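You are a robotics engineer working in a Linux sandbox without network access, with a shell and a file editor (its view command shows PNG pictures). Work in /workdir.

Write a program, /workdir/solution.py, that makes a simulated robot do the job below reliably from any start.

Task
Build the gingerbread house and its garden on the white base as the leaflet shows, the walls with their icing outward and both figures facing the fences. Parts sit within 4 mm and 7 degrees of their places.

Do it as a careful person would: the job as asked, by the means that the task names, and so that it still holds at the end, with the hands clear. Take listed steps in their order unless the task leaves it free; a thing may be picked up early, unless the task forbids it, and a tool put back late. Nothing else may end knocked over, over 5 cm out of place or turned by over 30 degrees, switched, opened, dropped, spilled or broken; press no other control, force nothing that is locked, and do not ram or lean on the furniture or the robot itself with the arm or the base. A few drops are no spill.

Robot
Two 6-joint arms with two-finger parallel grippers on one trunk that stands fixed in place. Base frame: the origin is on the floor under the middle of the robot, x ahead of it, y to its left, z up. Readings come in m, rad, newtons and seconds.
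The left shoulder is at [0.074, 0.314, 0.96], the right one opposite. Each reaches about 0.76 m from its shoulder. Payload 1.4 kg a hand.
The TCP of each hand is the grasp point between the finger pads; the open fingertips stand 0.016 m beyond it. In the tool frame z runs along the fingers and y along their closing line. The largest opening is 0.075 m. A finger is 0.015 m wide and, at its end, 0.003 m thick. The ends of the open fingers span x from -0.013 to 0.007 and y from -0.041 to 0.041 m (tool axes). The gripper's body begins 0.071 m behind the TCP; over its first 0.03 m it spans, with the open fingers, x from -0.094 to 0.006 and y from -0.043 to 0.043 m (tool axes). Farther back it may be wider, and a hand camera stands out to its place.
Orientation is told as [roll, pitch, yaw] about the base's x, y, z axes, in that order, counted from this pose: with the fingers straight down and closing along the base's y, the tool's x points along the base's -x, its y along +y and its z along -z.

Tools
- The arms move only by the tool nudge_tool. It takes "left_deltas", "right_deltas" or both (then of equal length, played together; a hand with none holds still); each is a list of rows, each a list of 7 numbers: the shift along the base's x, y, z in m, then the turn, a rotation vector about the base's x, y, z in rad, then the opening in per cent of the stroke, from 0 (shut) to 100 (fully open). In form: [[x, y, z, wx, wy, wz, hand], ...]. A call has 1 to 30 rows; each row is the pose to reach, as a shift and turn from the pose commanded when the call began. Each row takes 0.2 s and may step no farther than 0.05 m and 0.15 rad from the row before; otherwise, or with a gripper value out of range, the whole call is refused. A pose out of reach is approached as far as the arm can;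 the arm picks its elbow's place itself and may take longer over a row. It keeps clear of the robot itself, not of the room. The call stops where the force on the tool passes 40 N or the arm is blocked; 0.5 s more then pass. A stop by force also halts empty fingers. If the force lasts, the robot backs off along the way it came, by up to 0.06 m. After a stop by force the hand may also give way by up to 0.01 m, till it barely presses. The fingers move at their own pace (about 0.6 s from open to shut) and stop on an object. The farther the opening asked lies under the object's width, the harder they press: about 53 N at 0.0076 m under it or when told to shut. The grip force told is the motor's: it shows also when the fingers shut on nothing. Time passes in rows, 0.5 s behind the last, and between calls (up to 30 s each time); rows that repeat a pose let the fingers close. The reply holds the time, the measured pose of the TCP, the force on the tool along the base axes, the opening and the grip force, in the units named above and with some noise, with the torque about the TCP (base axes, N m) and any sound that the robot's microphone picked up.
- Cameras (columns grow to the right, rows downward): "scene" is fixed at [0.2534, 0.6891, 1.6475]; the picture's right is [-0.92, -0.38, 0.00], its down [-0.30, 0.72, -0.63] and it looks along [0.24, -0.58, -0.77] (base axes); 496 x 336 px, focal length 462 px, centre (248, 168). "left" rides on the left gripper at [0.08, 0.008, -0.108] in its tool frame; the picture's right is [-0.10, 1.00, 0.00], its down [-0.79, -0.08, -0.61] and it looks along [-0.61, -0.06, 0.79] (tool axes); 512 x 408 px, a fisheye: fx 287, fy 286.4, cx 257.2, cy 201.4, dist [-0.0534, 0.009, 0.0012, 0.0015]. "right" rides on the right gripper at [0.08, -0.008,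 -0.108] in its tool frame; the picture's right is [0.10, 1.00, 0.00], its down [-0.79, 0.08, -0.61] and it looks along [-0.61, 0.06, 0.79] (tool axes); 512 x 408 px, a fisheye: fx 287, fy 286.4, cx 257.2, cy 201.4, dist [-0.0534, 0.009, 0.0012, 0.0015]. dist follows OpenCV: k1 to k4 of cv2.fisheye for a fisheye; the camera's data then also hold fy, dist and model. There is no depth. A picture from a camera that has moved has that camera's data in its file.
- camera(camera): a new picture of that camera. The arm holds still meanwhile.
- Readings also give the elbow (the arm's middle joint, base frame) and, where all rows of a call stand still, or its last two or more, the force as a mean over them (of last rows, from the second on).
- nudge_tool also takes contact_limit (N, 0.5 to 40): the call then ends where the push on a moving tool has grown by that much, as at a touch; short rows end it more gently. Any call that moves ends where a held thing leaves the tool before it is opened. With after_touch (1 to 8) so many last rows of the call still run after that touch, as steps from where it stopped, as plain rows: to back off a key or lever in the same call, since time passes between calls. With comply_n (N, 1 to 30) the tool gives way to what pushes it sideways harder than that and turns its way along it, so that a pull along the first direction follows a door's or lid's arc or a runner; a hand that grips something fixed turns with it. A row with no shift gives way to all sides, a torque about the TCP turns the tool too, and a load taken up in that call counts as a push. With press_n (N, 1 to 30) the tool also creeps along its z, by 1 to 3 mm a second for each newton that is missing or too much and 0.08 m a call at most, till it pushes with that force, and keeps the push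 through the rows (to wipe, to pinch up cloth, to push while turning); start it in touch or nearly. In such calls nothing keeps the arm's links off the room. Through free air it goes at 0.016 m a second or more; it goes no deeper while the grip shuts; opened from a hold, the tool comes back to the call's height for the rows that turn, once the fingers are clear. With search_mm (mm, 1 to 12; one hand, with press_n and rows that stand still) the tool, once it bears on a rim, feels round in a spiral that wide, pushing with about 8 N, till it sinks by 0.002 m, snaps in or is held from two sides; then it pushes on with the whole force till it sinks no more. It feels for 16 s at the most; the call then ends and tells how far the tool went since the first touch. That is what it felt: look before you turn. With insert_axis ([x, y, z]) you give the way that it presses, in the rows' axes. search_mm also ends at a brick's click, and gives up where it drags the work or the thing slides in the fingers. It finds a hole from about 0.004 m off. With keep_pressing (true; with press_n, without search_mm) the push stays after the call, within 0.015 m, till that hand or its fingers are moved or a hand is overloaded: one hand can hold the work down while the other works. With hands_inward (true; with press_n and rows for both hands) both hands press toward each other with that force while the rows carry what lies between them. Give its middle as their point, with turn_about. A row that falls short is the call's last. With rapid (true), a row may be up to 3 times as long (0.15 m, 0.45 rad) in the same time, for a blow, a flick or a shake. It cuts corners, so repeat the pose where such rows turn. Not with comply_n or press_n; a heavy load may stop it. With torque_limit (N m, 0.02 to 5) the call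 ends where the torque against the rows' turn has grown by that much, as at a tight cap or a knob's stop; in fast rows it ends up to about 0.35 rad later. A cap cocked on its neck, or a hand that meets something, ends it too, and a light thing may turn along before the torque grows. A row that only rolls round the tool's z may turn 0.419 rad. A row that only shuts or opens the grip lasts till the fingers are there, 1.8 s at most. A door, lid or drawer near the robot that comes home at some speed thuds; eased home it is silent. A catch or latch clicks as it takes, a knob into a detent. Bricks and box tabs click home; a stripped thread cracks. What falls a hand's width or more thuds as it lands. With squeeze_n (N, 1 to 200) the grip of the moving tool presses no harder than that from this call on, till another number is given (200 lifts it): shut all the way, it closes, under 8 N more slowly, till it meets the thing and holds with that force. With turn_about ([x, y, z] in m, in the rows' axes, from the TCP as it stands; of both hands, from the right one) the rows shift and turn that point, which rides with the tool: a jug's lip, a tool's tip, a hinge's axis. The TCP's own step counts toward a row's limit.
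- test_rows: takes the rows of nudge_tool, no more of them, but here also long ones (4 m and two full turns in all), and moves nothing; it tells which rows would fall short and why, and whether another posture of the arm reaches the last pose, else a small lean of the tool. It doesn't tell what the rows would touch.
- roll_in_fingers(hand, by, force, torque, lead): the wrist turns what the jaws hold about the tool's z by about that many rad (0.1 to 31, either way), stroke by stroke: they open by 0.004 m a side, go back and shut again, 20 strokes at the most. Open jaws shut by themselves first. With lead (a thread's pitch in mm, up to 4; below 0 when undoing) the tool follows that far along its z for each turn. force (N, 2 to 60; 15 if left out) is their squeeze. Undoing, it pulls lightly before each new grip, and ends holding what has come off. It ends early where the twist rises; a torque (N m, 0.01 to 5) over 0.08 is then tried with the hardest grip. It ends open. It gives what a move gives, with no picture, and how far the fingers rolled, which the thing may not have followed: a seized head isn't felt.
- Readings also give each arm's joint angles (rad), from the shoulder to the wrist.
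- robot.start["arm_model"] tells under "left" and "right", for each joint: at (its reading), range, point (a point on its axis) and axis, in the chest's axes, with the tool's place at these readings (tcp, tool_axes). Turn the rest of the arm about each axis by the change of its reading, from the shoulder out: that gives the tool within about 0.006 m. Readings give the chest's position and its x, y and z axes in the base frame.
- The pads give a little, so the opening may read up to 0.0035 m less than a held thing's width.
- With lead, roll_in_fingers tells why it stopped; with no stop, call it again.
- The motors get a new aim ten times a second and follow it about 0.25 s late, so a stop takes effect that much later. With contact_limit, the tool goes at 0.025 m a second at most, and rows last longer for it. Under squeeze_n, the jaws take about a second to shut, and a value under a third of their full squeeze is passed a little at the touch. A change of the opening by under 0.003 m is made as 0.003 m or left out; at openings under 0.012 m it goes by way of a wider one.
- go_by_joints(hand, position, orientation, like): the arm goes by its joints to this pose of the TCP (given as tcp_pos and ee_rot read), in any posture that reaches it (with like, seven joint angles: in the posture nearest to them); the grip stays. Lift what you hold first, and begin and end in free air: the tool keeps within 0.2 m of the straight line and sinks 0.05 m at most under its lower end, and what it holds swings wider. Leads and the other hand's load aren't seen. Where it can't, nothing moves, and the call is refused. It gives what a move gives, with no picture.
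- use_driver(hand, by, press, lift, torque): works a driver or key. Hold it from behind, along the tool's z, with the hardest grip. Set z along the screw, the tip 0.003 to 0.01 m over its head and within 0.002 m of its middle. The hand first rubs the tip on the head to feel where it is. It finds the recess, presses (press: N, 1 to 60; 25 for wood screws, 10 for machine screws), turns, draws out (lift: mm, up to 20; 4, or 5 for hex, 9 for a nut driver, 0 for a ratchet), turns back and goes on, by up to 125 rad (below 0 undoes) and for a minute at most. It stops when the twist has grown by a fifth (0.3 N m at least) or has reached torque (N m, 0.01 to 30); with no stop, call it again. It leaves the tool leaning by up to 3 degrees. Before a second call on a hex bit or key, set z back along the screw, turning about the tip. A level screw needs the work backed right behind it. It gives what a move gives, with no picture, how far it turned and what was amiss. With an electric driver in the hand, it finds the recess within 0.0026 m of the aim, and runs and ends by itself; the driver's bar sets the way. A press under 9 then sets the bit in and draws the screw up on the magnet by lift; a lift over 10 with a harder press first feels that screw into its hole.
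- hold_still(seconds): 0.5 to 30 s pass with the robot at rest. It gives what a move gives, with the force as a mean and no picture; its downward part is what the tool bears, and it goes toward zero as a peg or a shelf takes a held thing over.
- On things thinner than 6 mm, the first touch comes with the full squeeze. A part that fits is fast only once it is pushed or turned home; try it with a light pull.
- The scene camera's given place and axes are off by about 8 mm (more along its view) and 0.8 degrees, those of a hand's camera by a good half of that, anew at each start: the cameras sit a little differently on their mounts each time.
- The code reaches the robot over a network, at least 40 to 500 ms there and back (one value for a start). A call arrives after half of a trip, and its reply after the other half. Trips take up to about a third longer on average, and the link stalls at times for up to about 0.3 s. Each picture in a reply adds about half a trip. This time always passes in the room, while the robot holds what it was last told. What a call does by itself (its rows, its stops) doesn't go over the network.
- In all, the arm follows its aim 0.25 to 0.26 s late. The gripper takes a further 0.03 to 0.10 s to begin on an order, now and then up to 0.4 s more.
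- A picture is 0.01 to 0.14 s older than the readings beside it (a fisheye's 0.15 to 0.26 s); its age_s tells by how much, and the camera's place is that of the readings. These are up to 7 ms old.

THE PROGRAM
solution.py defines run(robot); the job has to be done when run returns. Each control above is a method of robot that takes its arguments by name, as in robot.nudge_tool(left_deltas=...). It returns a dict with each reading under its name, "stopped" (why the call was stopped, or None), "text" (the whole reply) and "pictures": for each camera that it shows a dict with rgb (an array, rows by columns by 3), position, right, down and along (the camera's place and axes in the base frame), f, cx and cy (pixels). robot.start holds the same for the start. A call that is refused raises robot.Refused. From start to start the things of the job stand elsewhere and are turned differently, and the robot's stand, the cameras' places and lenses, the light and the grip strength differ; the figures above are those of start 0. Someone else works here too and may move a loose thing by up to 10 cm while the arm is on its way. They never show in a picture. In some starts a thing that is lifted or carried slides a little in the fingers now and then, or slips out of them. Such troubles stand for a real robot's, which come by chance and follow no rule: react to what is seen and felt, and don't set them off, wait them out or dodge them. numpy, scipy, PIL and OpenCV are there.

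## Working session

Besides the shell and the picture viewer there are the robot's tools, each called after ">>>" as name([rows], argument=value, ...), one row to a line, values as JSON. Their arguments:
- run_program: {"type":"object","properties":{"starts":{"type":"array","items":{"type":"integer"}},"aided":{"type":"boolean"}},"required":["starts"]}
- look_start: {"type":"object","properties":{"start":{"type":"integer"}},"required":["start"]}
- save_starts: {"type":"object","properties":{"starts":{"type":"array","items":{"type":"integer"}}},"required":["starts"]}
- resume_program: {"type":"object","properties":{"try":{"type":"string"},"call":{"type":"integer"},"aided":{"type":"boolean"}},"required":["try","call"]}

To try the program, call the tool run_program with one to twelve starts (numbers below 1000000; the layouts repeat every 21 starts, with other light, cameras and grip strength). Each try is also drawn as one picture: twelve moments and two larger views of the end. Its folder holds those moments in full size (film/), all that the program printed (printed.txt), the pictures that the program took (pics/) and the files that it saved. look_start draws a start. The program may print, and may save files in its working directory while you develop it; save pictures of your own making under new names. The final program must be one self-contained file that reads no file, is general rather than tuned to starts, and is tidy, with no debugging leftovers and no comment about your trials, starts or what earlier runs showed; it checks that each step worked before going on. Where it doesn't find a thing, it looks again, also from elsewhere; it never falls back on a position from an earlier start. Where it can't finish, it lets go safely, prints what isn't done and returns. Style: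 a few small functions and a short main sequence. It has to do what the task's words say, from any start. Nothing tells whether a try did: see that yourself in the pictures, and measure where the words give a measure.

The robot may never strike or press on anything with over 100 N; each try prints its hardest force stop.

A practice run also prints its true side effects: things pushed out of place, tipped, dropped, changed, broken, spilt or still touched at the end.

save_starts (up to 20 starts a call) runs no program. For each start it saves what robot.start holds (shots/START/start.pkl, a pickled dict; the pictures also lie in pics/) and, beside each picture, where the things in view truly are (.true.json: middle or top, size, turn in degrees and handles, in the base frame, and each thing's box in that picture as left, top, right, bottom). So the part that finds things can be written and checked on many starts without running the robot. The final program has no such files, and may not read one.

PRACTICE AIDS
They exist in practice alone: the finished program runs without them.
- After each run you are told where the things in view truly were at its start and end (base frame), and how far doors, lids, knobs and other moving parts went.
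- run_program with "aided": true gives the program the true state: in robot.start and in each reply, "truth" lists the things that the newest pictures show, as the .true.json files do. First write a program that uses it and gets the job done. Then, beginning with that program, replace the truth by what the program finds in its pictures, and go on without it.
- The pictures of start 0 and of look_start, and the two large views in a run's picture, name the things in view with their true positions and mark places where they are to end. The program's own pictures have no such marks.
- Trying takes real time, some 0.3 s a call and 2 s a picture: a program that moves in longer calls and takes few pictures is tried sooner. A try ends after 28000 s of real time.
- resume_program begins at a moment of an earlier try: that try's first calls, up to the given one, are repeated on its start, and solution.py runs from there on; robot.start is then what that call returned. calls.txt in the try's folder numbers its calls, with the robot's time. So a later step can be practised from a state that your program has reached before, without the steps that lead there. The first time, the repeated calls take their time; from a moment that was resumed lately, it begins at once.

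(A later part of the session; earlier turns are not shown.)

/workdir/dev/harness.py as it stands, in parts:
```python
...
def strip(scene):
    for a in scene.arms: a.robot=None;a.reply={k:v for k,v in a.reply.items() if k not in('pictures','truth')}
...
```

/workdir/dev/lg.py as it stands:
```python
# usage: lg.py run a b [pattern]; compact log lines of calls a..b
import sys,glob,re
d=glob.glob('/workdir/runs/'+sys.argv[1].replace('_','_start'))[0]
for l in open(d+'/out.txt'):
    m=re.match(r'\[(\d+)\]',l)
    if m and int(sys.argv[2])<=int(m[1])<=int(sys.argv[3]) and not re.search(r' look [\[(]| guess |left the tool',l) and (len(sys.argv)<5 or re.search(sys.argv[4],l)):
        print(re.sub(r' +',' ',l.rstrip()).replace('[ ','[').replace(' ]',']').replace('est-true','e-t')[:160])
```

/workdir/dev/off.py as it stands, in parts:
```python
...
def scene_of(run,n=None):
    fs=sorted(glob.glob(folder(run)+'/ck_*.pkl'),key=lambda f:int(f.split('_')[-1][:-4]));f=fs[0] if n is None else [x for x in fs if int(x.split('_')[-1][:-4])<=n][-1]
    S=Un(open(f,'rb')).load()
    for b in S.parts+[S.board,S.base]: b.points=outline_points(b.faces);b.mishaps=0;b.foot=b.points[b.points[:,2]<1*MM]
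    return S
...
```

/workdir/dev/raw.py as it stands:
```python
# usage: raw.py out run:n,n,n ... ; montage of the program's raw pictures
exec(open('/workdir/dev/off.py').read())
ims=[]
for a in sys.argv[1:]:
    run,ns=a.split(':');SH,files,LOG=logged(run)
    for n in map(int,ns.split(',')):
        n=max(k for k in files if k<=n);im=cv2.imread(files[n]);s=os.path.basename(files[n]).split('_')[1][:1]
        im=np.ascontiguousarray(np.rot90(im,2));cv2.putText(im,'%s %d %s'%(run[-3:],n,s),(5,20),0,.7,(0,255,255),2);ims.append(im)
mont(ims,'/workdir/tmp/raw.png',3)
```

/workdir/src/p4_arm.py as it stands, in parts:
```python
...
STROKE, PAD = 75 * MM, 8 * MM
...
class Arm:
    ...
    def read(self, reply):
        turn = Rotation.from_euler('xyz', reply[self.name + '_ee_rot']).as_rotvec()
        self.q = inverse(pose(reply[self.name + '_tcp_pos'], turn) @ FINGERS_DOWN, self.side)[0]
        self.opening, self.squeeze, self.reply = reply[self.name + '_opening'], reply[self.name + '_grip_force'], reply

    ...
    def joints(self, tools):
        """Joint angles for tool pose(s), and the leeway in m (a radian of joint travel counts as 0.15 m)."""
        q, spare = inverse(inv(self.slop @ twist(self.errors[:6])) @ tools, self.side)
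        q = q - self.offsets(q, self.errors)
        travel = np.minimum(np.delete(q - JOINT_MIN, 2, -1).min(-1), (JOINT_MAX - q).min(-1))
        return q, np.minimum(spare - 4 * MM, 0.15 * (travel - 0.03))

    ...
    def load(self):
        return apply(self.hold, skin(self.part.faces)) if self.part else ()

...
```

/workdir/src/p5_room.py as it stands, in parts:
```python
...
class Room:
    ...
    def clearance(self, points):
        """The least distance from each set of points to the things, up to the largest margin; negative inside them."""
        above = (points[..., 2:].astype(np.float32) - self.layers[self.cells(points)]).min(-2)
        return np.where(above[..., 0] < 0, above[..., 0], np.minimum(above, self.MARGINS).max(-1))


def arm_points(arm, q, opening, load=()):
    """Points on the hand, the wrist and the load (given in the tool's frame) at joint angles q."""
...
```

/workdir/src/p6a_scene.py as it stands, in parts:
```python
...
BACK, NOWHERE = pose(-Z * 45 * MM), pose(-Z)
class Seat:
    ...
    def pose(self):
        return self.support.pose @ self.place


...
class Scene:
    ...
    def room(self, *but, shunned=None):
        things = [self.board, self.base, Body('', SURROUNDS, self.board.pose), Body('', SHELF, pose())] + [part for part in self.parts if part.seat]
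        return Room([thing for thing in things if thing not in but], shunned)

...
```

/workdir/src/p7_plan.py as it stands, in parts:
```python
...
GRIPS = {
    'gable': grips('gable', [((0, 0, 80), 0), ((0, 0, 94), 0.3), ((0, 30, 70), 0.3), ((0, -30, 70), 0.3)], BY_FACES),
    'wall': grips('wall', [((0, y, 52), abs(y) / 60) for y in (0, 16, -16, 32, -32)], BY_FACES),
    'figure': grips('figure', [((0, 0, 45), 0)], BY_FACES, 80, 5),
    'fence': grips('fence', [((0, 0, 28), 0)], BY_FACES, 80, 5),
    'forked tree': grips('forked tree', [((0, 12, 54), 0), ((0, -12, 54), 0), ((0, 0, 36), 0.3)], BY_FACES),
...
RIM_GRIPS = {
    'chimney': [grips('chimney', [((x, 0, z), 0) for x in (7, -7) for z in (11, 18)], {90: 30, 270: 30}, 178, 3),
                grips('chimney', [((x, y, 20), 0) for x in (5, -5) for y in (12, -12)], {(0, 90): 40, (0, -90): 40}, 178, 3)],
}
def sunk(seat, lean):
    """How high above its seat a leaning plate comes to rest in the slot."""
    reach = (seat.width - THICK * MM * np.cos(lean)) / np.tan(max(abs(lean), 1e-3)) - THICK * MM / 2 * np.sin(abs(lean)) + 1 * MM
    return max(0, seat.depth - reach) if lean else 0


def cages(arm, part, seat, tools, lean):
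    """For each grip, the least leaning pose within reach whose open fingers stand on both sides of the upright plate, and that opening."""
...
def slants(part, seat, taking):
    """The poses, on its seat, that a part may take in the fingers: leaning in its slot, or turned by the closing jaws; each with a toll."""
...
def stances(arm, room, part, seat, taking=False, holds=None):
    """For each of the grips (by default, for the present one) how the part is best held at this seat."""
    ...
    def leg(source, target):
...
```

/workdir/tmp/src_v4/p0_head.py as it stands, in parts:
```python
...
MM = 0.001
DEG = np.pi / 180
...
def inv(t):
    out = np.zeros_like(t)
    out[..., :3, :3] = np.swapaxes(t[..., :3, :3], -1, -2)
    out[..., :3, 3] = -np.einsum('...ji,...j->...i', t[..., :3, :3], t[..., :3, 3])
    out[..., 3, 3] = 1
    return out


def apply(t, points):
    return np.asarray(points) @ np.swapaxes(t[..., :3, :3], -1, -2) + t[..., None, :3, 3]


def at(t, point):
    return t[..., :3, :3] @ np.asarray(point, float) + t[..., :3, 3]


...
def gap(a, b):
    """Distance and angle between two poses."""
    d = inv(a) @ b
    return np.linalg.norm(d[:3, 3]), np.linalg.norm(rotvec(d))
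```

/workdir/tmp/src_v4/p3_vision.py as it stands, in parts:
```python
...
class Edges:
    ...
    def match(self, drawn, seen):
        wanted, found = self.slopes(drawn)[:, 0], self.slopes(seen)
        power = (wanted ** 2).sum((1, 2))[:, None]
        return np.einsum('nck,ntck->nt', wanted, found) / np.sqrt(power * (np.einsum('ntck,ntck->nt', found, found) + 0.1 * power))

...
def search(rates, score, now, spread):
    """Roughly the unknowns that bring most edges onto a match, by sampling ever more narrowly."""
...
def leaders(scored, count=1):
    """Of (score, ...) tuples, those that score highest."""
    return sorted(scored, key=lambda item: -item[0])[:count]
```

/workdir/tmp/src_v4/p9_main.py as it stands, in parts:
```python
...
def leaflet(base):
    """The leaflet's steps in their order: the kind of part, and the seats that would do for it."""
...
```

View /workdir/tmp/ov.png

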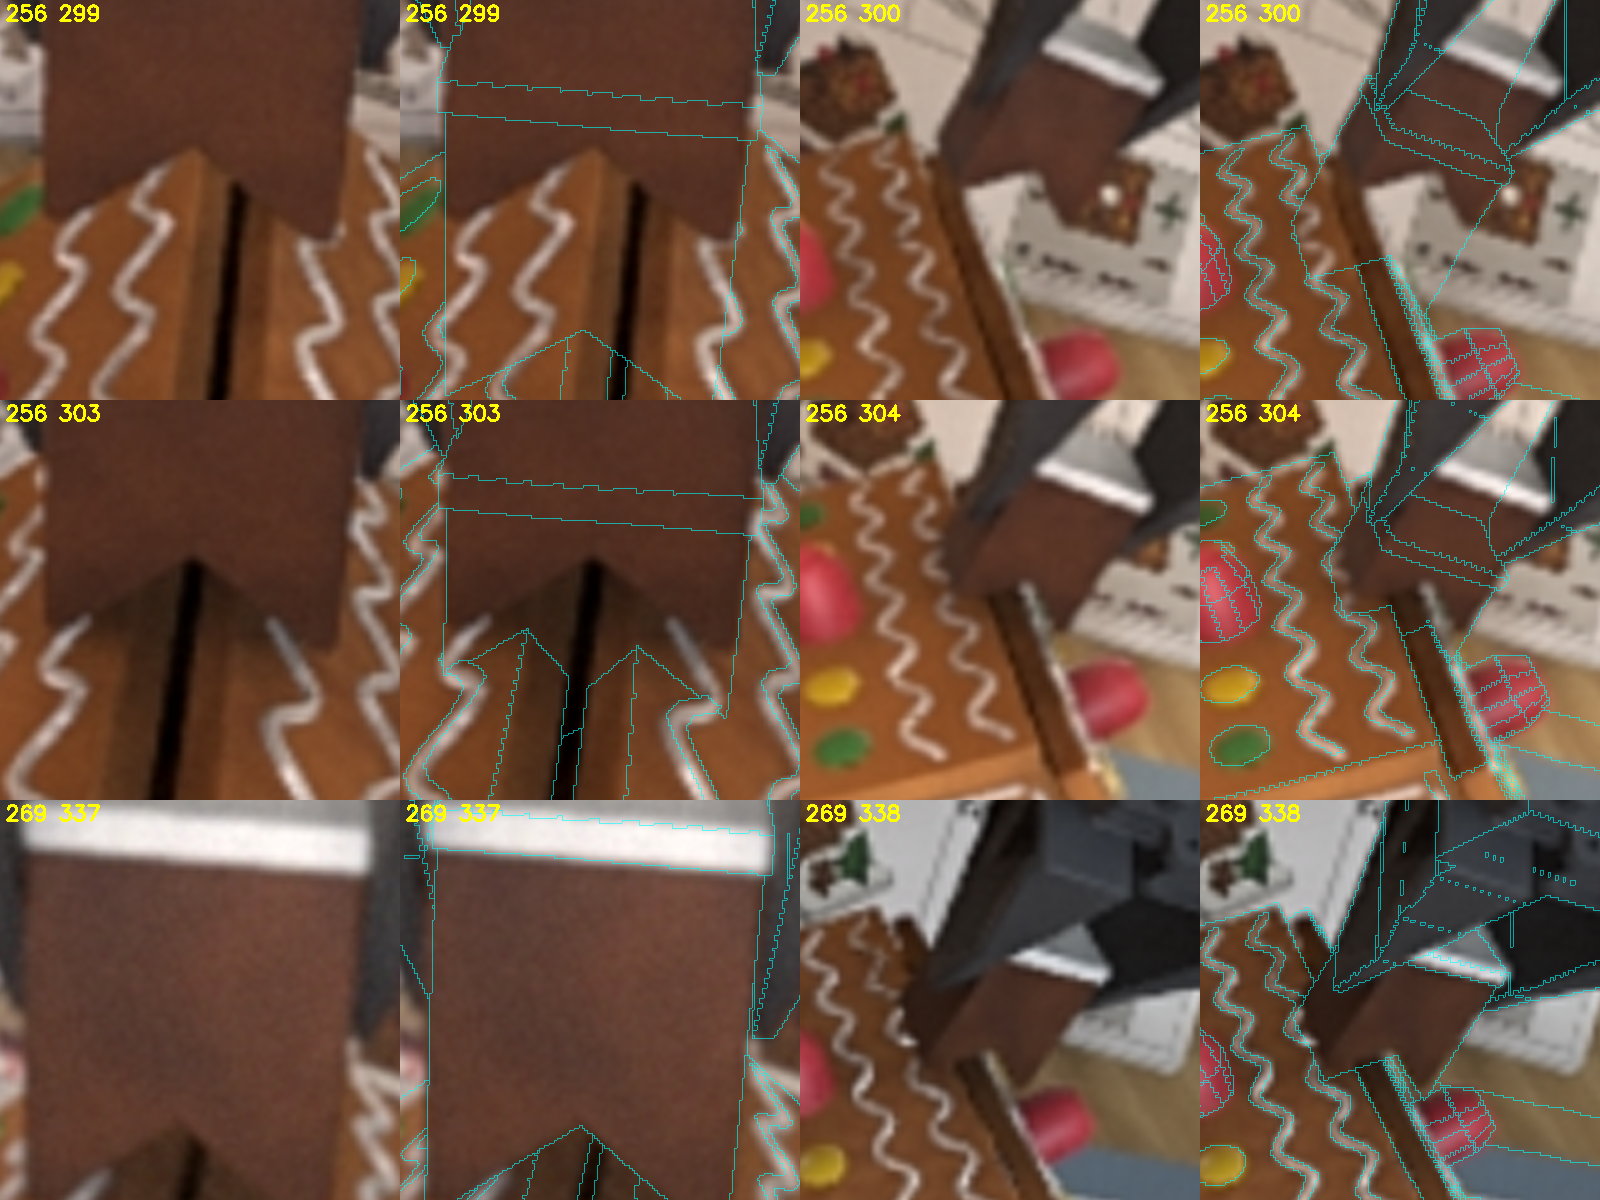

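```bash
cd /workdir; python3 dev/lg.py 042_257 255 345 | grep -v -E 'cage|pinch|lifted|stir' | cut -c1-130; python3 dev/lg.py 042_257 465 540 | grep -v -E 'pinch|lifted|stir' | cut -c1-130;  python3 dev/lg.py 042_257 740 765 | cut -c1-130
```

```text
[258] rest 0.55 [-0.5 -0.1 -0.1] [0. -0.3 0.] | e-t [-3.7 -4.9 -0.1] yaw -0.5 tilt 0/0
[271] hold 0.42 0.50 3.9 N [-0.3 -2.6 -2.2] [-0.1 -0.5 -0.5] | e-t [-3.4 -5.2 0.6] yaw -0.8 tilt 1/0
[271] stance 1.9 > inf lean None
[271] MISHAP the wall has shifted in the fingers
[271] CHECKPOINT put real 1255 cpu 124 clock 703
[271] wall [1. 19. 54.] l c10.1 tilt 40 camdn lean 0/0 open 26/26 to [-90. 245.]
[277] hold 0.63 4.6 N [-0.5 -1.1 -1.9] [1.1 -0.2 -0.2] | e-t [-3. -4.1 1.5] yaw -1.0 tilt 1/1
[277] stance 0.0 > 0.0 lean 0.0
[282] hold 0.67 4.1 N [-0.3 -0.7 -1.7] [1.2 -0.4 -0.2] | e-t [-3.4 -4.2 0.6] yaw -0.5 tilt 0/1
[282] hover [0. 0.2 16.6] [0.4 -0.1 0.]
[285] hold 0.67 4.1 N [-0.7 -0.5 -1.2] [2. -0.2 -0.1] | e-t [-2.2 -4.7 0.4] yaw -0.5 tilt 1/1
[285] down [0.8 1.2 2.4] [1.4 -0.1 -0.]
[286] home [0.3 1.3 1.2] [1.1 -0.1 0.]
[290] placed 0.61 off 0.44 [1.7 -0.1 -0.5] [-0. 0.3 0.3] | e-t [-3.3 -5.1 -0.5] yaw -0.3 tilt 0/0
[290] CHECKPOINT put real 1362 cpu 133 clock 748
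[290] wall [0. 16. 52.] l c6.1 tilt 39 camdn lean 0/3 open 27/25 to [35. 44.]
[297] rest 0.63 [1.8 -0.6 -0.8] [-0. 0.2 0.1] | e-t [-3.4 -4.6 -0.8] yaw -0.5 tilt 0/0
[306] hold 0.45 0.50 3.6 N [-0.2 0.5 0.1] [0.9 -0.4 -0.4] | e-t [-3.7 -5.8 1.6] yaw -0.7 tilt 2/3
[306] stance 2.4 > inf lean None
[306] MISHAP the wall has shifted in the fingers
[306] CHECKPOINT put real 1440 cpu 141 clock 788
[306] wall [0. 16. 52.] l c10.6 tilt 39 camdn lean 0/0 open 26/26 to [-90. 245.]
[311] hold 0.71 3.8 N [-0.3 1.7 -0.3] [1.2 -0.3 -0.3] | e-t [-3.4 -4.4 0.8] yaw -0.3 tilt 0/1
[311] stance 0.0 > 0.0 lean 0.0
[315] hold 0.68 4.1 N [-0.2 1.2 -0.3] [1. -0.5 -0.3] | e-t [-3.3 -4.2 0.6] yaw -0.5 tilt 0/1
[315] hover [1. -2. 14.6] [-0. -0.1 0.1]
[315] stance 0.0 > 0.0 lean 0.0
[318] hold 0.68 3.6 N [-0.3 0.7 0.3] [1.1 -0.5 -0.2] | e-t [-2.5 -3.4 0.1] yaw -0.6 tilt 0/1
[318] hover [1.2 -0.7 14.1] [0.3 -0.2 -0.]
[321] hold 0.68 3.8 N [-0.8 0.1 -0.1] [0.7 -0.1 -0.1] | e-t [-2.4 -3.5 -0.5] yaw -0.5 tilt 0/1
[321] down [1. -0.7 0.5] [0.1 -0.1 0.1]
[322] home [-0.8 -0.1 0.2] [-0. 0.4 -0.]
[326] placed 0.68 off 0.21 [0.8 0.2 -0.1] [0.8 -0. 0.] | e-t [-3.2 -4. -0.1] yaw -0.5 tilt 1/0
[326] CHECKPOINT put real 1551 cpu 151 clock 833
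[326] wall [0. 16. 52.] l c6.6 tilt 39 camdn lean 0/3 open 27/25 to [35. 44.]
[332] rest 0.55 [0.9 0.1 -0.2] [0.7 -0.2 0.2] | e-t [-3.2 -4. -0.2] yaw -0.4 tilt 1/0
[345] hold 0.50 0.52 3.7 N [-0.5 1.1 1.] [0.1 -0.2 -0.4] | e-t [-4.1 -5.4 0.8] yaw -0.6 tilt 3/3
[345] stance 3.1 > 7.3 lean 3
[467] hold 0.83 0.86 9.0 N [-1.9 -0.9 -0.4] [-0.2 1.2 0.2] | e-t [-6.5 -5.7 0.5] yaw -0.3 tilt 1/0
[467] stance 0.0 > 0.0 lean 0
[471] hold 0.71 8.9 N [-1.9 -1. -0.6] [-0.2 1.4 0.2] | e-t [-7. -5.9 0.2] yaw -0.9 tilt 0/1
[471] hover [1.1 0.2 5.2] [-0.2 0. 0.]
[472] home [0.4 0.8 0.5] [-0.2 0.1 0.1]
[476] placed 0.90 off 0.10 [-0. 0.3 0.2] [0.1 0.6 0.3] | e-t [-6.8 -5.1 0.2] yaw -0.6 tilt 1/0
[476] CHECKPOINT put real 2009 cpu 217 clock 1195
[476] chimney [0. 0. 25.] r c3.5 tilt 48 camdn lean 0/0 open 50/50 to [35. 0.]
[482] rest 0.24 [-0.1 0.3 0.2] [0.1 0.6 0.3] | e-t [-7.4 -5.8 0.2] yaw -0.7 tilt 1/0
[482] MISHAP the chimney is lost
[491] CHECKPOINT put real 2055 cpu 228 clock 1238
[491] chimney [0. 0. 25.] r c3.9 tilt 48 camdn lean 0/0 open 50/50 to [35. 0.]
[496] rest 0.17 [0.1 -0.2 0.2] [-0. 0.1 0.1] | e-t [-5.2 -5.4 0.2] yaw -1.4 tilt 0/0
[498] cage [2.6 1. -0.2] [-0.3 0.3 -0.2]
[499] cage [-0.1 -0.3 -0.5] [0. -0.1 0.]
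[506] hold 0.66 0.73 9.6 N [-1.7 -0.9 0.5] [-0.2 0.2 0.1] | e-t [-7.4 -5.3 0.6] yaw -0.7 tilt 0/1
[506] stance 0.2 > 0.2 lean 0
[510] hold 0.45 0.49 9.4 N [-2.1 -1.1 0.5] [-0.2 0.6 0.2] | e-t [-7.8 -5.5 0.6] yaw -0.9 tilt 1/1
[510] hover [-2.6 -0.5 3.6] [-0.1 0.6 0.]
[510] stance 0.2 > 0.2 lean 0
[516] hold 0.48 9.7 N [-2.7 -1.2 0.4] [-0.2 1. 0.2] | e-t [-8.3 -5.7 0.3] yaw -0.8 tilt 0/0
[516] hover [-1.1 -0.6 6.3] [0.1 0.5 0.1]
[517] home [1.1 -0. 1.1] [0.3 -0. 0.1]
[521] placed 0.62 off 0.29 [0.3 -0. 1.1] [-0.2 0.2 0.2] | e-t [-8.1 -4.7 1.1] yaw -0.6 tilt 0/0
[521] CHECKPOINT put real 2169 cpu 240 clock 1315
[521] forked tree [0. -12. 54.] r c4.1 tilt 50 camdn lean 0/-6 open 27/27 to [40. -114.]
[527] rest 0.57 [-0.1 0.1 -0.1] [-0. -0.5 0.1] | e-t [-7.3 -3.3 -0.1] yaw -0.4 tilt 0/0
[529] cage [-0.5 -2.7 0.4] [0.3 0.2 -0.2]
[530] cage [-0.7 -1.3 -0.6] [0.2 -0.1 -0.2]
[537] hold 0.68 0.73 4.4 N [0.8 0.4 0.3] [-0. -0.2 0.] | e-t [-6.6 -6. 1.2] yaw -0.3 tilt 6/6
[537] stance 0.8 > 0.8 lean -6
[741] hold 0.57 4.7 N [0.9 0.2 0.3] [-0.6 -0. 0.4] | e-t [-5.6 -3.6 0.1] yaw -0.8 tilt 0/1
[741] hover [0.4 -0.6 20.3] [0.4 -0.3 0.]
[742] stir [0.9 0.2 5.3] [0.4 -0.3 0.1]
[742] stir [0.9 0.2 5.3] [0.4 -0.3 0.1]
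[744] hold 0.45 4.5 N [1.1 -0. 0.3] [-1.1 -0. 0.4] | e-t [-5.8 -3. -0.1] yaw -0.8 tilt 0/1
[744] down [0.3 0.1 5.2] [0. -0.2 0.]
[745] home [1.7 0.1 0.7] [-0.1 -0.5 0.]
[749] placed 0.55 off 0.19 [-0.4 -0. 0.7] [0.3 1.2 0.2] | e-t [-5.8 -4.4 0.5] yaw -0.7 tilt 1/0
[749] CHECKPOINT put real 2939 cpu 349 clock 1862
[749] AUDIT
[754] placed 0.83 off 0.27 [-0.8 0.4 -0.7] [0.1 0. 0.1] | e-t [-3.5 -5.6 -0.6] yaw -0.8 tilt 40/40
[759] placed 0.90 off 0.43 [-1.5 -0.8 -0.3] [-0.2 -0.2 0.1] | e-t [-4.4 -5.2 -0.] yaw -0.6 tilt 40/40
[759] placed 0.59 off 0.28 [0.1 -0.5 1.] [0.1 0.4 0.7] | e-t [-7.4 -5.3 1.] yaw -0.1 tilt 0/0
[759] placed 0.51 off 0.20 [0.1 -0. 0.2] [0.5 -0.4 -0.1] | e-t [-5.7 -5.4 -0.] yaw -0.9 tilt 1/0
[759] placed 0.70 off 0.29 [-0.7 0.8 -1.4] [-0.2 -0.4 0.4] | e-t [-5.5 -4.2 -1.4] yaw -0.5 tilt 0/0
[759] placed 0.64 off 0.19 [-0.3 0.6 -0.] [-0.5 -0.1 -0.1] | e-t [-3.6 -4.8 -0.] yaw -1.0 tilt 0/0
[759] placed 0.81 off 0.18 [-0.3 0.6 -1.8] [-0. -0.3 -0.] | e-t [-3.1 -4.3 -1.8] yaw 0.1 tilt 0/0
[759] placed 0.58 off 0.14 [0.1 -0. 0.5] [-0.2 0.6 0.1] | e-t [-4.1 -4.8 0.3] yaw -0.8 tilt 1/0
[759] placed 0.77 off 0.26 [-0. 0.5 -0.] [-0.1 -1.8 0.1] | e-t [-4.9 -4.2 -0.3] yaw -0.7 tilt 2/0
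[760] CHECKPOINT end real 2987 cpu 356 clock 1909
[761] SCORE gab 1.6/0 gab 0.6/0 wal 0.9/0 wal 0.2/0 roo 1.6/0 roo 1.7/0 chi 4.2/0 for 1.1/0 poi 0.4/0 fig 1.0/0 fig 1.0/0 sti 1.0/
[761] END real 2988 cpu 356
```

```bash
cd /workdir; cat > tmp/s1.py <<'E'
import sys,glob,re,numpy as np
np.set_printoptions(precision=1,suppress=True,linewidth=200)
vec=lambda s:np.array(s.split(),float)
from scipy.spatial.transform import Rotation as Ro
n=0
for f in sorted(sum((glob.glob('/workdir/runs/%s_*/out.txt'%r) for r in sys.argv[1].split(',')),[])):
    for l in open(f):
        m=re.match(r'\[(\d+)\] ([a-z ]+) \[(.*?)\] ([lr]) c\S+ tilt *(\d+) cam(..) lean (\S+)',l)
        if m: leg=m;first=True;g=vec(m[3]);prev=np.zeros(3)
        if 'cage' in l: cage=l.split('cage')[1].strip()
        m=re.match(r'\[(\d+)\]\s+hold ([\d. ]+) [\d.]+ N \[(.*?)\] \[(.*?)\]',l)
        if m:
            d=vec(m[3])+Ro.from_rotvec(np.radians(vec(m[4]))).apply(g)-g;n+=first
            if np.linalg.norm(d-prev)>4.5 and vec(m[2]).max()>.55: print(f.split('/')[-2],m[1],'first' if first else 'later',leg[2],g,leg[4],leg[5],leg[6],leg[7],'share',m[2],'moved at grip',d-prev,'rot',vec(m[4]))
            prev=d;first=False
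print(n)
E
python3 tmp/s1.py 038,039,040,042 | cut -c1-190
```

```text
038_start224 56 first gable [ 0.  0. 80.] l 29 up -3/6 share 0.74 0.76 moved at grip [ 0.9 -2.4  5.1] rot [-0.1  1.  -0.4]
038_start226 96 first gable [ 0.  0. 80.] l 39 dn -18/15 share 0.19 0.61 moved at grip [-0.2  0.1 -9.7] rot [3.5 0.3 0. ]
038_start226 151 first gable [-0.  1. 89.] l 38 dn 0/0 share 0.69 moved at grip [ 0.4 -0.5 -9.4] rot [ 2.1  0.6 -0.2]
039_start215 184 first gable [ 0.  0. 80.] l 39 dn -24/-6 share 0.26 0.77 moved at grip [ 0.1 -5.4 -7.2] rot [-4.6 -0.1 -0.9]
039_start215 429 first chimney [ 0.  0. 25.] r 3 dn 0/0 share 0.73 0.89 moved at grip [ 1.3 -0.4 -4.3] rot [-0.1  1.8  0. ]
039_start219 120 first gable [ 0.  0. 80.] r 0 dn -3/12 share 0.72 0.73 moved at grip [ 1.1 -0.6  6.5] rot [ 0.6 -0.3 -0.1]
039_start219 236 first gable [ 0.  0. 80.] l 59 dn -21/-3 share 0.26 0.82 moved at grip [  0.3  -6.1 -17. ] rot [-10.2   0.2  -0.3]
039_start219 247 later gable [ 0.  0. 80.] l 59 dn -21/-3 share 0.72 moved at grip [-0.5 -0.1 -5.4] rot [-10.2  -0.7  -0.3]
039_start224 194 first roof [ 0.  0. 18.] r 0 dn 0/0 share 0.86 0.87 moved at grip [ 0.3  1.2 -7.2] rot [-0.6 -0.3  0. ]
039_start224 441 first figure [ 0.  0. 45.] r 29 dn 0/0 share 0.74 0.79 moved at grip [ 0.3 -1.4 -7.8] rot [2.7 0.2 0.2]
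039_start226 128 first gable [ 0.  0. 80.] l 39 dn -21/-3 share 0.31 0.81 moved at grip [ -0.2  -3.5 -12.4] rot [-5.   0.2 -0.4]
040_start231 177 first gable [ 0.  0. 80.] l 20 dn -21/-9 share 0.41 0.89 moved at grip [ -0.1  -0.2 -14. ] rot [-0.3  0.7 -0.1]
040_start232 262 first wall [ 0. 16. 52.] r 39 dn -3/-3 share 0.80 0.81 moved at grip [0.3 2.1 4.1] rot [0.8 0.2 0.2]
040_start233 327 first chimney [ 0.  0. 25.] r 128 dn 0/0 share 0.59 0.77 moved at grip [0.5 0.3 4.9] rot [-3.4 -0.1  0.1]
040_start236 142 first gable [ 0.  0. 80.] l 39 dn -24/-6 share 0.32 0.75 moved at grip [ -0.6  -7.3 -15.6] rot [-3.1  0.5 -0.2]
040_start240 76 first gable [  0. -30.  70.] l 59 dn -9/-3 share 0.73 0.75 moved at grip [-0.6 -3.   5.1] rot [-0.9  0.2 -0.4]
040_start240 183 first gable [ 0.  0. 80.] l 59 dn -21/-3 share 0.30 0.81 moved at grip [ -0.2  -5.2 -11.5] rot [-5.   0.3 -0.4]
040_start240 247 first wall [  0. -16.  52.] r 39 dn 12/-3 share 0.70 0.68 moved at grip [-0.3 -1.5  4.4] rot [-0.7 -0.2 -0.2]
040_start240 275 later wall [  0. -16.  52.] r 39 dn 12/-3 share 0.31 0.60 moved at grip [0.4 1.  7.4] rot [-5.7  0.1 -0.1]
040_start241 182 later gable [  0. -30.  70.] l 9 up -12/15 share 0.76 moved at grip [-0.4 -1.3  4.5] rot [ 7.1  1.5 -1. ]
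040_start241 187 first gable [  1. -27.  54.] l 3 up 3/3 share 0.59 0.64 moved at grip [-0.6 -3.1 14.1] rot [ 6.8  1.4 -1.2]
040_start241 600 first roof [-4.  6. 17.] r 9 dn 0/0 share 0.96 moved at grip [ 3.8 -7.3  0.4] rot [ 5.5  2.8 11.2]
040_start243 129 first gable [ 0.  0. 80.] r 59 up 0/0 share 0.10 0.63 moved at grip [  0.7  -0.2 -21.4] rot [-0.9  0.6 -0.3]
040_start244 151 first gable [ 0.  0. 80.] l 9 up -21/-3 share 0.79 0.83 moved at grip [-0.2 -1.2 -7.5] rot [-8.  -0.4 -0.5]
040_start247 171 first gable [ 0.  0. 80.] l 39 dn -21/-3 share 0.25 0.72 moved at grip [  0.5  -3.1 -11.3] rot [-6.4  0.2 -0.4]
040_start247 734 later forked tree [ 0. 12. 54.] r 39 up 0/-9 share 0.22 0.57 moved at grip [ 0.2  1.8 10.3] rot [-11.4  -0.7  -1.1]
040_start247 738 later forked tree [ 0. 12. 54.] r 39 up 0/-9 share 0.43 0.58 moved at grip [0.1 1.3 6.9] rot [-12.   -0.7  -1.1]
040_start249 131 later gable [ 0.  0. 80.] l 39 dn -3/0 share 0.71 moved at grip [ 0.1  1.  -5.4] rot [-0.6 -0.  -0.4]
040_start250 171 first gable [ 0.  0. 80.] l 50 dn -3/0 share 0.79 0.79 moved at grip [ 1.  -0.1  5.1] rot [-0.4 -0.4 -0.6]
042_start252 167 first gable [ 0.  0. 94.] l 20 dn -21/-9 share 0.33 0.83 moved at grip [ 0.1  3.4 -8.9] rot [-1.5  0.4 -0.1]
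042_start254 205 later wall [ 0.  0. 52.] r 20 dn 0/0 share 0.43 0.57 moved at grip [-0.2  6.3 -1. ] rot [-2.1  2.3 -0.8]
042_start254 593 later forked tree [  0. -12.  54.] r 9 dn 0/0 share 0.69 moved at grip [ 0.1 -0.4 -5.9] rot [-3.7  0.3  0.1]
042_start257 84 first gable [ 0.  0. 80.] l 29 dn -18/9 share 0.36 0.76 moved at grip [-0.3 -1.  -8. ] rot [-0.2  0.  -0.3]
042_start257 171 first gable [ 0.  0. 80.] l 39 dn -24/-6 share 0.33 0.83 moved at grip [  0.4  -3.5 -14.9] rot [-1.9  0.1 -0.2]
042_start261 219 first gable [ 0.  0. 94.] l 59 dn -21/-3 share 0.80 0.78 moved at grip [ 0.6 -2.7 -4.5] rot [-7.5 -0.7 -0.2]
042_start262 302 first wall [-1. -2. 49.] l 58 up 0/0 share 0.22 0.76 moved at grip [ 2.   2.8 -4.6] rot [-0.1 -0.4 -0.8]
042_start262 314 later wall [-1. -2. 49.] l 58 up 0/0 share 0.18 0.66 moved at grip [-0.2 -4.9  8.2] rot [-61.6   0.1  -0.3]
042_start264 84 first gable [ 0.  0. 80.] l 29 dn -12/6 share 0.73 0.79 moved at grip [ 1.2 -0.5 -6.2] rot [ 2.4 -0.4 -0.2]
042_start264 363 first chimney [-7.  0. 11.] r 136 dn 0/0 share 0.48 0.63 moved at grip [-1.9  0.1  7.5] rot [ 1.  -1.7  0.9]
042_start265 118 first gable [ 0.  0. 80.] l 9 up -21/-3 share 0.77 0.79 moved at grip [-0.2 -0.9 -6.8] rot [-5.4 -0.5 -0.2]
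042_start268 98 first gable [  0. -30.  70.] l 20 up -18/18 share 0.40 0.57 moved at grip [-1.9 -1.8 -5.6] rot [-6.2  0.1 -0.9]
042_start268 138 first gable [ 0.  0. 80.] l 39 dn -21/-3 share 0.23 0.73 moved at grip [ -0.3   0.2 -16. ] rot [-3.4  0.  -0.4]
042_start268 527 first figure [ 0.  0. 45.] r 39 dn -9/0 share 0.74 0.77 moved at grip [0.2 0.5 5.7] rot [0.6 0.  0.1]
042_start269 91 first gable [ 0.  0. 80.] l 29 up -9/9 share 0.56 0.60 moved at grip [ 0.3 -1.1 -4.8] rot [0.5 0.4 0.2]
042_start269 130 first gable [ 0.  0. 80.] l 39 dn -12/0 share 0.75 0.76 moved at grip [-0.1 -3.6  3.8] rot [-0.5 -0.1 -0.3]
042_start271 251 first wall [ 0. 16. 52.] r 39 dn -6/-3 share 0.70 0.69 moved at grip [0.7 2.2 4.7] rot [ 0.4 -0.5  0.6]
042_start271 420 later forked tree [ 0. 12. 54.] r 9 up 0/0 share 0.58 0.76 moved at grip [ 0.  -1.   4.6] rot [ 7.8 -0.2  1.9]
042_start271 525 first figure [ 0.  0. 45.] l 24 dn 0/0 share 0.36 0.71 moved at grip [  1.    0.6 -14.9] rot [-2.7  0.8 -1.7]
042_start271 586 first fence [ 0.  0. 28.] r 4 dn 0/0 share 0.41 0.60 moved at grip [ 1.8  0.8 -4.6] rot [1.3 0.1 0.3]
392
```

```bash
cd /workdir; cat > tmp/f1.py <<'E'
exec(open('/workdir/dev/off.py').read())
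for run,n,k in (('042_257',271,3),('042_257',306,3),('042_269',506,8),('042_262',215,2),('042_269',373,6)):
    S=scene_of(run,n);arm=[a for a in S.arms if a.part][0];part=arm.part;room=S.room()
    print(run,n,part.name,arm.name)
    for seat in leaflet(S.base)[k][1]:
        for lean,slant,toll in slants(part,seat,False)[:7]:
            turned=pose(-seat.up*sunk(seat,lean))@slant
            q,lw=arm.joints(seat.pose@np.array([slant]+[p@turned for p in seat.way])@inv(arm.hold))
            if lw.min()<-0.02: continue
            cl=room.clearance(arm_points(arm,q,np.full(len(q),arm.opening)))
            cage,op=cages(arm,part,seat,inv(arm.hold)[None],lean) if lean else (slant@inv(arm.hold)[None],np.array([arm.opening+.02]))
            if op[0]<1:
                f,sp=arm.joints(seat.pose@np.array([cage[0],cage[0]@BACK]));c2=room.clearance(arm_points(arm,f,np.full(2,op[0])))
            else: sp=c2=np.zeros(1)+np.nan
            print('  lean %3d'%round(lean/DEG),'leeway',lw/MM,'clear',cl/MM,'open',op/MM,sp/MM,c2/MM)
E
python3 tmp/f1.py 2>&1 | cut -c1-170
```

```text
042_257 271 wall left
  lean  -9 leeway [ 22.9 -16.1  -2.1  20. ] clear [16. 24. 16. 16.] open [26.4] [20.8 42.5] [10. 11.]
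  lean   0 leeway [ 6.  -5.7  8.   2. ] clear [ 8.  24.  10.9 10.1] open [26.6] [ 6.  24.5] [8. 7.]
  lean   3 leeway [-0.2 -4.9  8.8 -4.2] clear [10. 24. 10. 10.] open [26.2] [ 1.5 18.8] [9.3 6. ]
  lean  -3 leeway [12.1 -6.6  7.1  8.1] clear [10. 24. 10. 16.] open [25.9] [11.3 30.9] [10. 10.]
  lean   6 leeway [ -7.1  -4.1   9.5 -10.5] clear [ 8.5 24.   7.9 14. ] open [inf] [nan] [nan]
  lean  -6 leeway [17.6 -7.5  6.1 14.1] clear [15.5 24.  10.  16. ] open [26.1] [16.  36.7] [10. 10.]
  lean   9 leeway [-14.   -3.4  10.  -16.9] clear [ 4.  24.   6.   9.4] open [inf] [nan] [nan]
  lean  -9 leeway [22.9 -8.5  4.9 20. ] clear [16. 24. 10. 16.] open [26.4] [20.8 42.5] [10. 11.]
042_257 306 wall left
  lean  -9 leeway [ 22.5 -15.9  -1.8  19.5] clear [16. 24. 16. 16.] open [26.4] [20.3 41.4] [10. 10.]
  lean   0 leeway [ 5.7 -6.6  7.2  1.7] clear [ 6.5 24.  10.  16. ] open [26.6] [ 5.7 23.6] [6.5 6. ]
  lean   3 leeway [-0.5 -5.8  8.1 -4.5] clear [ 6. 24. 10. 16.] open [26.1] [ 1.2 17.9] [6. 6.]
  lean  -3 leeway [11.8 -7.6  6.3  7.7] clear [ 8.7 24.  10.9 16. ] open [25.9] [10.9 29.9] [8.7 7.1]
  lean   6 leeway [ -7.3  -4.9   8.8 -10.8] clear [ 6.  24.   6.2 10.1] open [inf] [nan] [nan]
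  lean  -6 leeway [17.2 -8.5  5.2 13.7] clear [10. 24. 10. 16.] open [26.1] [15.6 35.7] [10.   8.4]
  lean   9 leeway [-14.2  -4.2   9.4 -17.1] clear [ 2.  24.   6.   7.7] open [inf] [nan] [nan]
  lean  -9 leeway [22.5 -9.6  4.  19.5] clear [16. 24. 10. 16.] open [26.4] [20.3 41.4] [10. 10.]
042_269 506 pointed tree right
  lean   0 leeway [126.3  96.1] clear [-20.1  24. ] open [26.7] [126.3 143.4] [-12.7  24. ]
042_262 215 wall left
  lean   0 leeway [ -7.6   4.5  18.3 -11.5] clear [ 4.4 24.  16.  10. ] open [26.7] [-7.6  6.2] [2. 6.]
  lean   3 leeway [ 1.7  6.8 20.6 -2.2] clear [ 3.7 24.  16.  12.7] open [27.4] [ 8.9 26.4] [2. 2.]
  lean   6 leeway [10.4  9.  22.7  7. ] clear [ 3.4 24.  10.  10. ] open [27.1] [ 6.5 23.4] [1.5 4. ]
  lean   9 leeway [18.9 11.2 24.8 16. ] clear [ 4. 24. 10. 10.] open [28.1] [13.7 32.3] [2.  0.4]
042_269 373 chimney right
```

```bash
cd /workdir; python3 dev/lg.py 042_267 20 60 'FOUND|CHECK' ; cat > tmp/f2.py <<'E'
exec(open('/workdir/dev/off.py').read())
S=scene_of('042_267',342);part=S.parts[13];print(part.pose,part.middle*1e3,at(inv(S.board.pose),part.middle)*1e3,S.board.pose[:3,3]*1e3)
room=S.room(part);arm=S.arms[1]
for name,H in [('main',GRIPS['chimney'])]+[('rim%d'%i,h) for i,h in enumerate(RIM_GRIPS['chimney'])]:
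    R=[]
    for lean,slant,toll in slants(part,part.seat,True):
        q,lw=arm.joints(part.seat.pose@np.array([slant]+[p@slant for p in part.seat.way])[:,None]@H.tools)
        k=np.nonzero(lw.min(0)>-0.012)[0]
        if not len(k): continue
        cage=slant@H.tools[k];op=H.widths[k]+.02+0.035*gap(slant,pose())[1];f,sp=arm.joints(part.seat.pose@np.array([cage,cage@BACK]))
        c1=room.clearance(arm_points(arm,q[:,k],H.widths[k])).min(0);c2=room.clearance(arm_points(arm,f,op)).min(0)
        for i,kk in enumerate(k): R.append((min(c1[i],c2[i],lw[:,kk].min()+.006),round(toll,1),lw[:,kk]*1e3,c1[i]*1e3,c2[i]*1e3,op[i]*1e3,at(H.tools[kk],Z*PAD)*1e3,np.degrees(np.arccos(-(part.seat.pose@H.tools[kk])[2,2]))))
    print(name,len(R))
    for r in leaders(R,5): print('  ',*[np.round(x,1) for x in r[1:]])
    st=stances(arm,room,part,part.seat,True,H);print(' best',min(s.cost for s in st))
E
python3 tmp/f2.py; python3 dev/raw.py 042_267:36,37,40,41,44,45
```

```text
[27] CHECKPOINT calibrated real 125 cpu 13 clock 90
[[ 0.   0.5  0.9  0.7]
 [ 0.  -0.9  0.5 -0.1]
 [ 1.   0.  -0.   0.8]
 [ 0.   0.   0.   1. ]] [681.2 -90.8 754.4] [ 175.4 -192.2    2.4] [505.3 100.9 752. ]
main 453
   2.8 [2.3 1.6] 0.2 0.2 62.2 [ 0.  0. 25.] 45.8
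   0.7 [4.4 3.7] 0.2 0.2 56.1 [ 0.  0. 25.] 45.8
   0.0 [2.  1.3] 0.2 0.2 50.0 [ 0.  0. 25.] 45.8
   6.2 [-4.3 -5.1] 0.2 0.2 68.3 [ 0.  0. 25.] 45.8
   0.7 [-4.7 -5.5] 0.2 0.2 56.1 [ 0.  0. 25.] 45.8
 best inf
rim0 630
   2.8 [5.  3.5] 11.8 10.0 62.2 [ 7.  0. 11.] 42.8
   2.8 [15.9 14.8] 7.2 7.2 62.2 [ 7.  0. 11.] 45.8
   6.2 [8.4 7.3] 7.2 7.2 68.3 [ 7.  0. 11.] 45.8
   2.8 [9.1 8. ] 7.2 7.2 62.2 [ 7.  0. 18.] 45.8
   0.7 [11.3 10.2] 7.2 7.2 56.1 [ 7.  0. 18.] 45.8
 best 0.5
rim1 50
   6.2 [-7.4 -5.6] -69.8 -69.8 78.3 [ 5. 12. 20.] 67.1
   6.2 [-7.3 -6.8] -55.4 -74.2 78.3 [  5. -12.  20.] 61.1
   6.2 [-2.7 -0.3] -77.1 -77.1 78.3 [ 5. 12. 20.] 70.1
   6.2 [-8.3 -6.1] -79.6 -79.6 78.3 [-5. 12. 20.] 67.1
   6.2 [-1.8 -0.7] -62.9 -83.1 78.3 [  5. -12.  20.] 64.1
 best inf
```

View /workdir/tmp/raw.png

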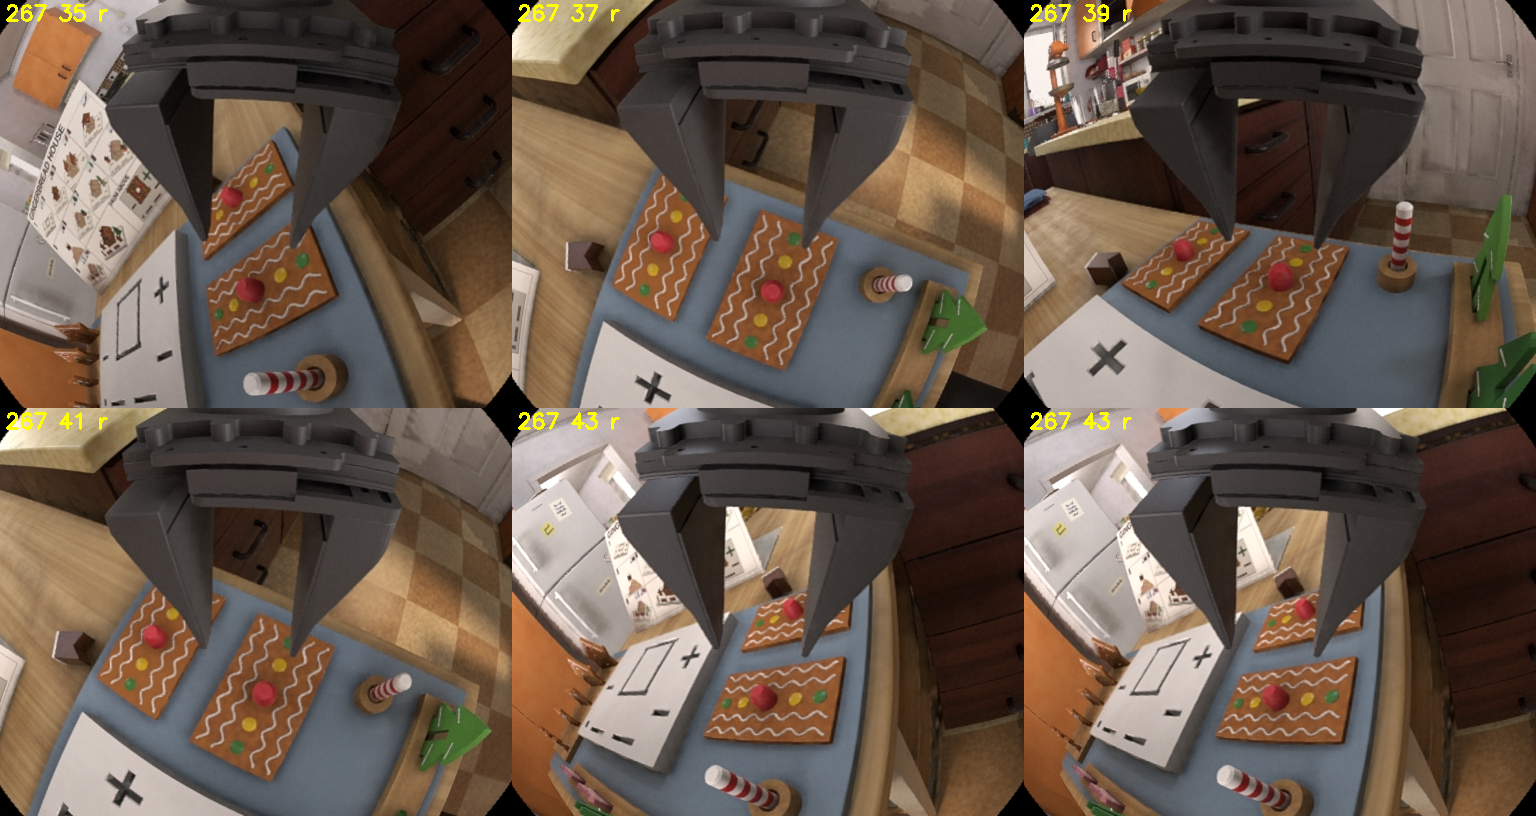

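```bash
cd /workdir; cp -r src tmp/src_v5; cat dev/ed.py; grep -h "out of reach" -r runs/042_start2*/out.txt | head -3; cat > tmp/a5.py <<'E'
import pickle,glob,re,collections,numpy as np
C=collections.Counter()
for f in sorted(glob.glob('/workdir/runs/042_*/log.pkl')):
    SH,LOG=pickle.load(open(f,'rb'))
    for n,kw,r in LOG:
        m=re.search(r'(\w+) hand out of reach.*',r['text'])
        if m: print(f.split('/')[-2],n,len(kw[m[1]+'_deltas']),m[0][50:230])
E
python3 tmp/a5.py | head -40
```

```text
def sub(f,a,b):
    f='/workdir/src/'+[x for x in __import__('os').listdir('/workdir/src') if x.startswith(f)][0]
    s=open(f).read();assert s.count(a)==1,(f,a,s.count(a));open(f,'w').write(s.replace(a,b))
def cut(f,a,b,new):
    f='/workdir/src/'+[x for x in __import__('os').listdir('/workdir/src') if x.startswith(f)][0]
    s=open(f).read();i=s.index(a);j=s.index(b,i) if b else len(s);open(f,'w').write(s[:i]+new+s[j:])
[342] NOT DONE the chimney is out of reach
042_start262 303 30 rm can: row 23 (row 23: the arm would meet the other arm; short by 0.009 m and 0.07 rad)
042_start262 305 4 rm can: row 1 (row 1: the arm would meet the other arm; short by 0.017 m and 0.105 rad)
042_start262 307 12 rm can: row 3 (row 3: the arm would meet the other arm; short by 0.019 m and 0.017 rad)
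042_start262 309 11 rm can: row 1 (row 1: the arm would meet the other arm; short by 0.023 m and 0.052 rad)
042_start262 311 11 rm can: row 1 (row 1: the arm would meet the other arm; short by 0.027 m and 0.052 rad)
042_start269 507 30 arm can: row 17 (row 17: the arm would meet the other arm; short by 0.007 m and 0.07 rad)
042_start269 509 9 arm can: row 1 (row 1: the arm would meet the other arm; short by 0.02 m and 0.122 rad)
```

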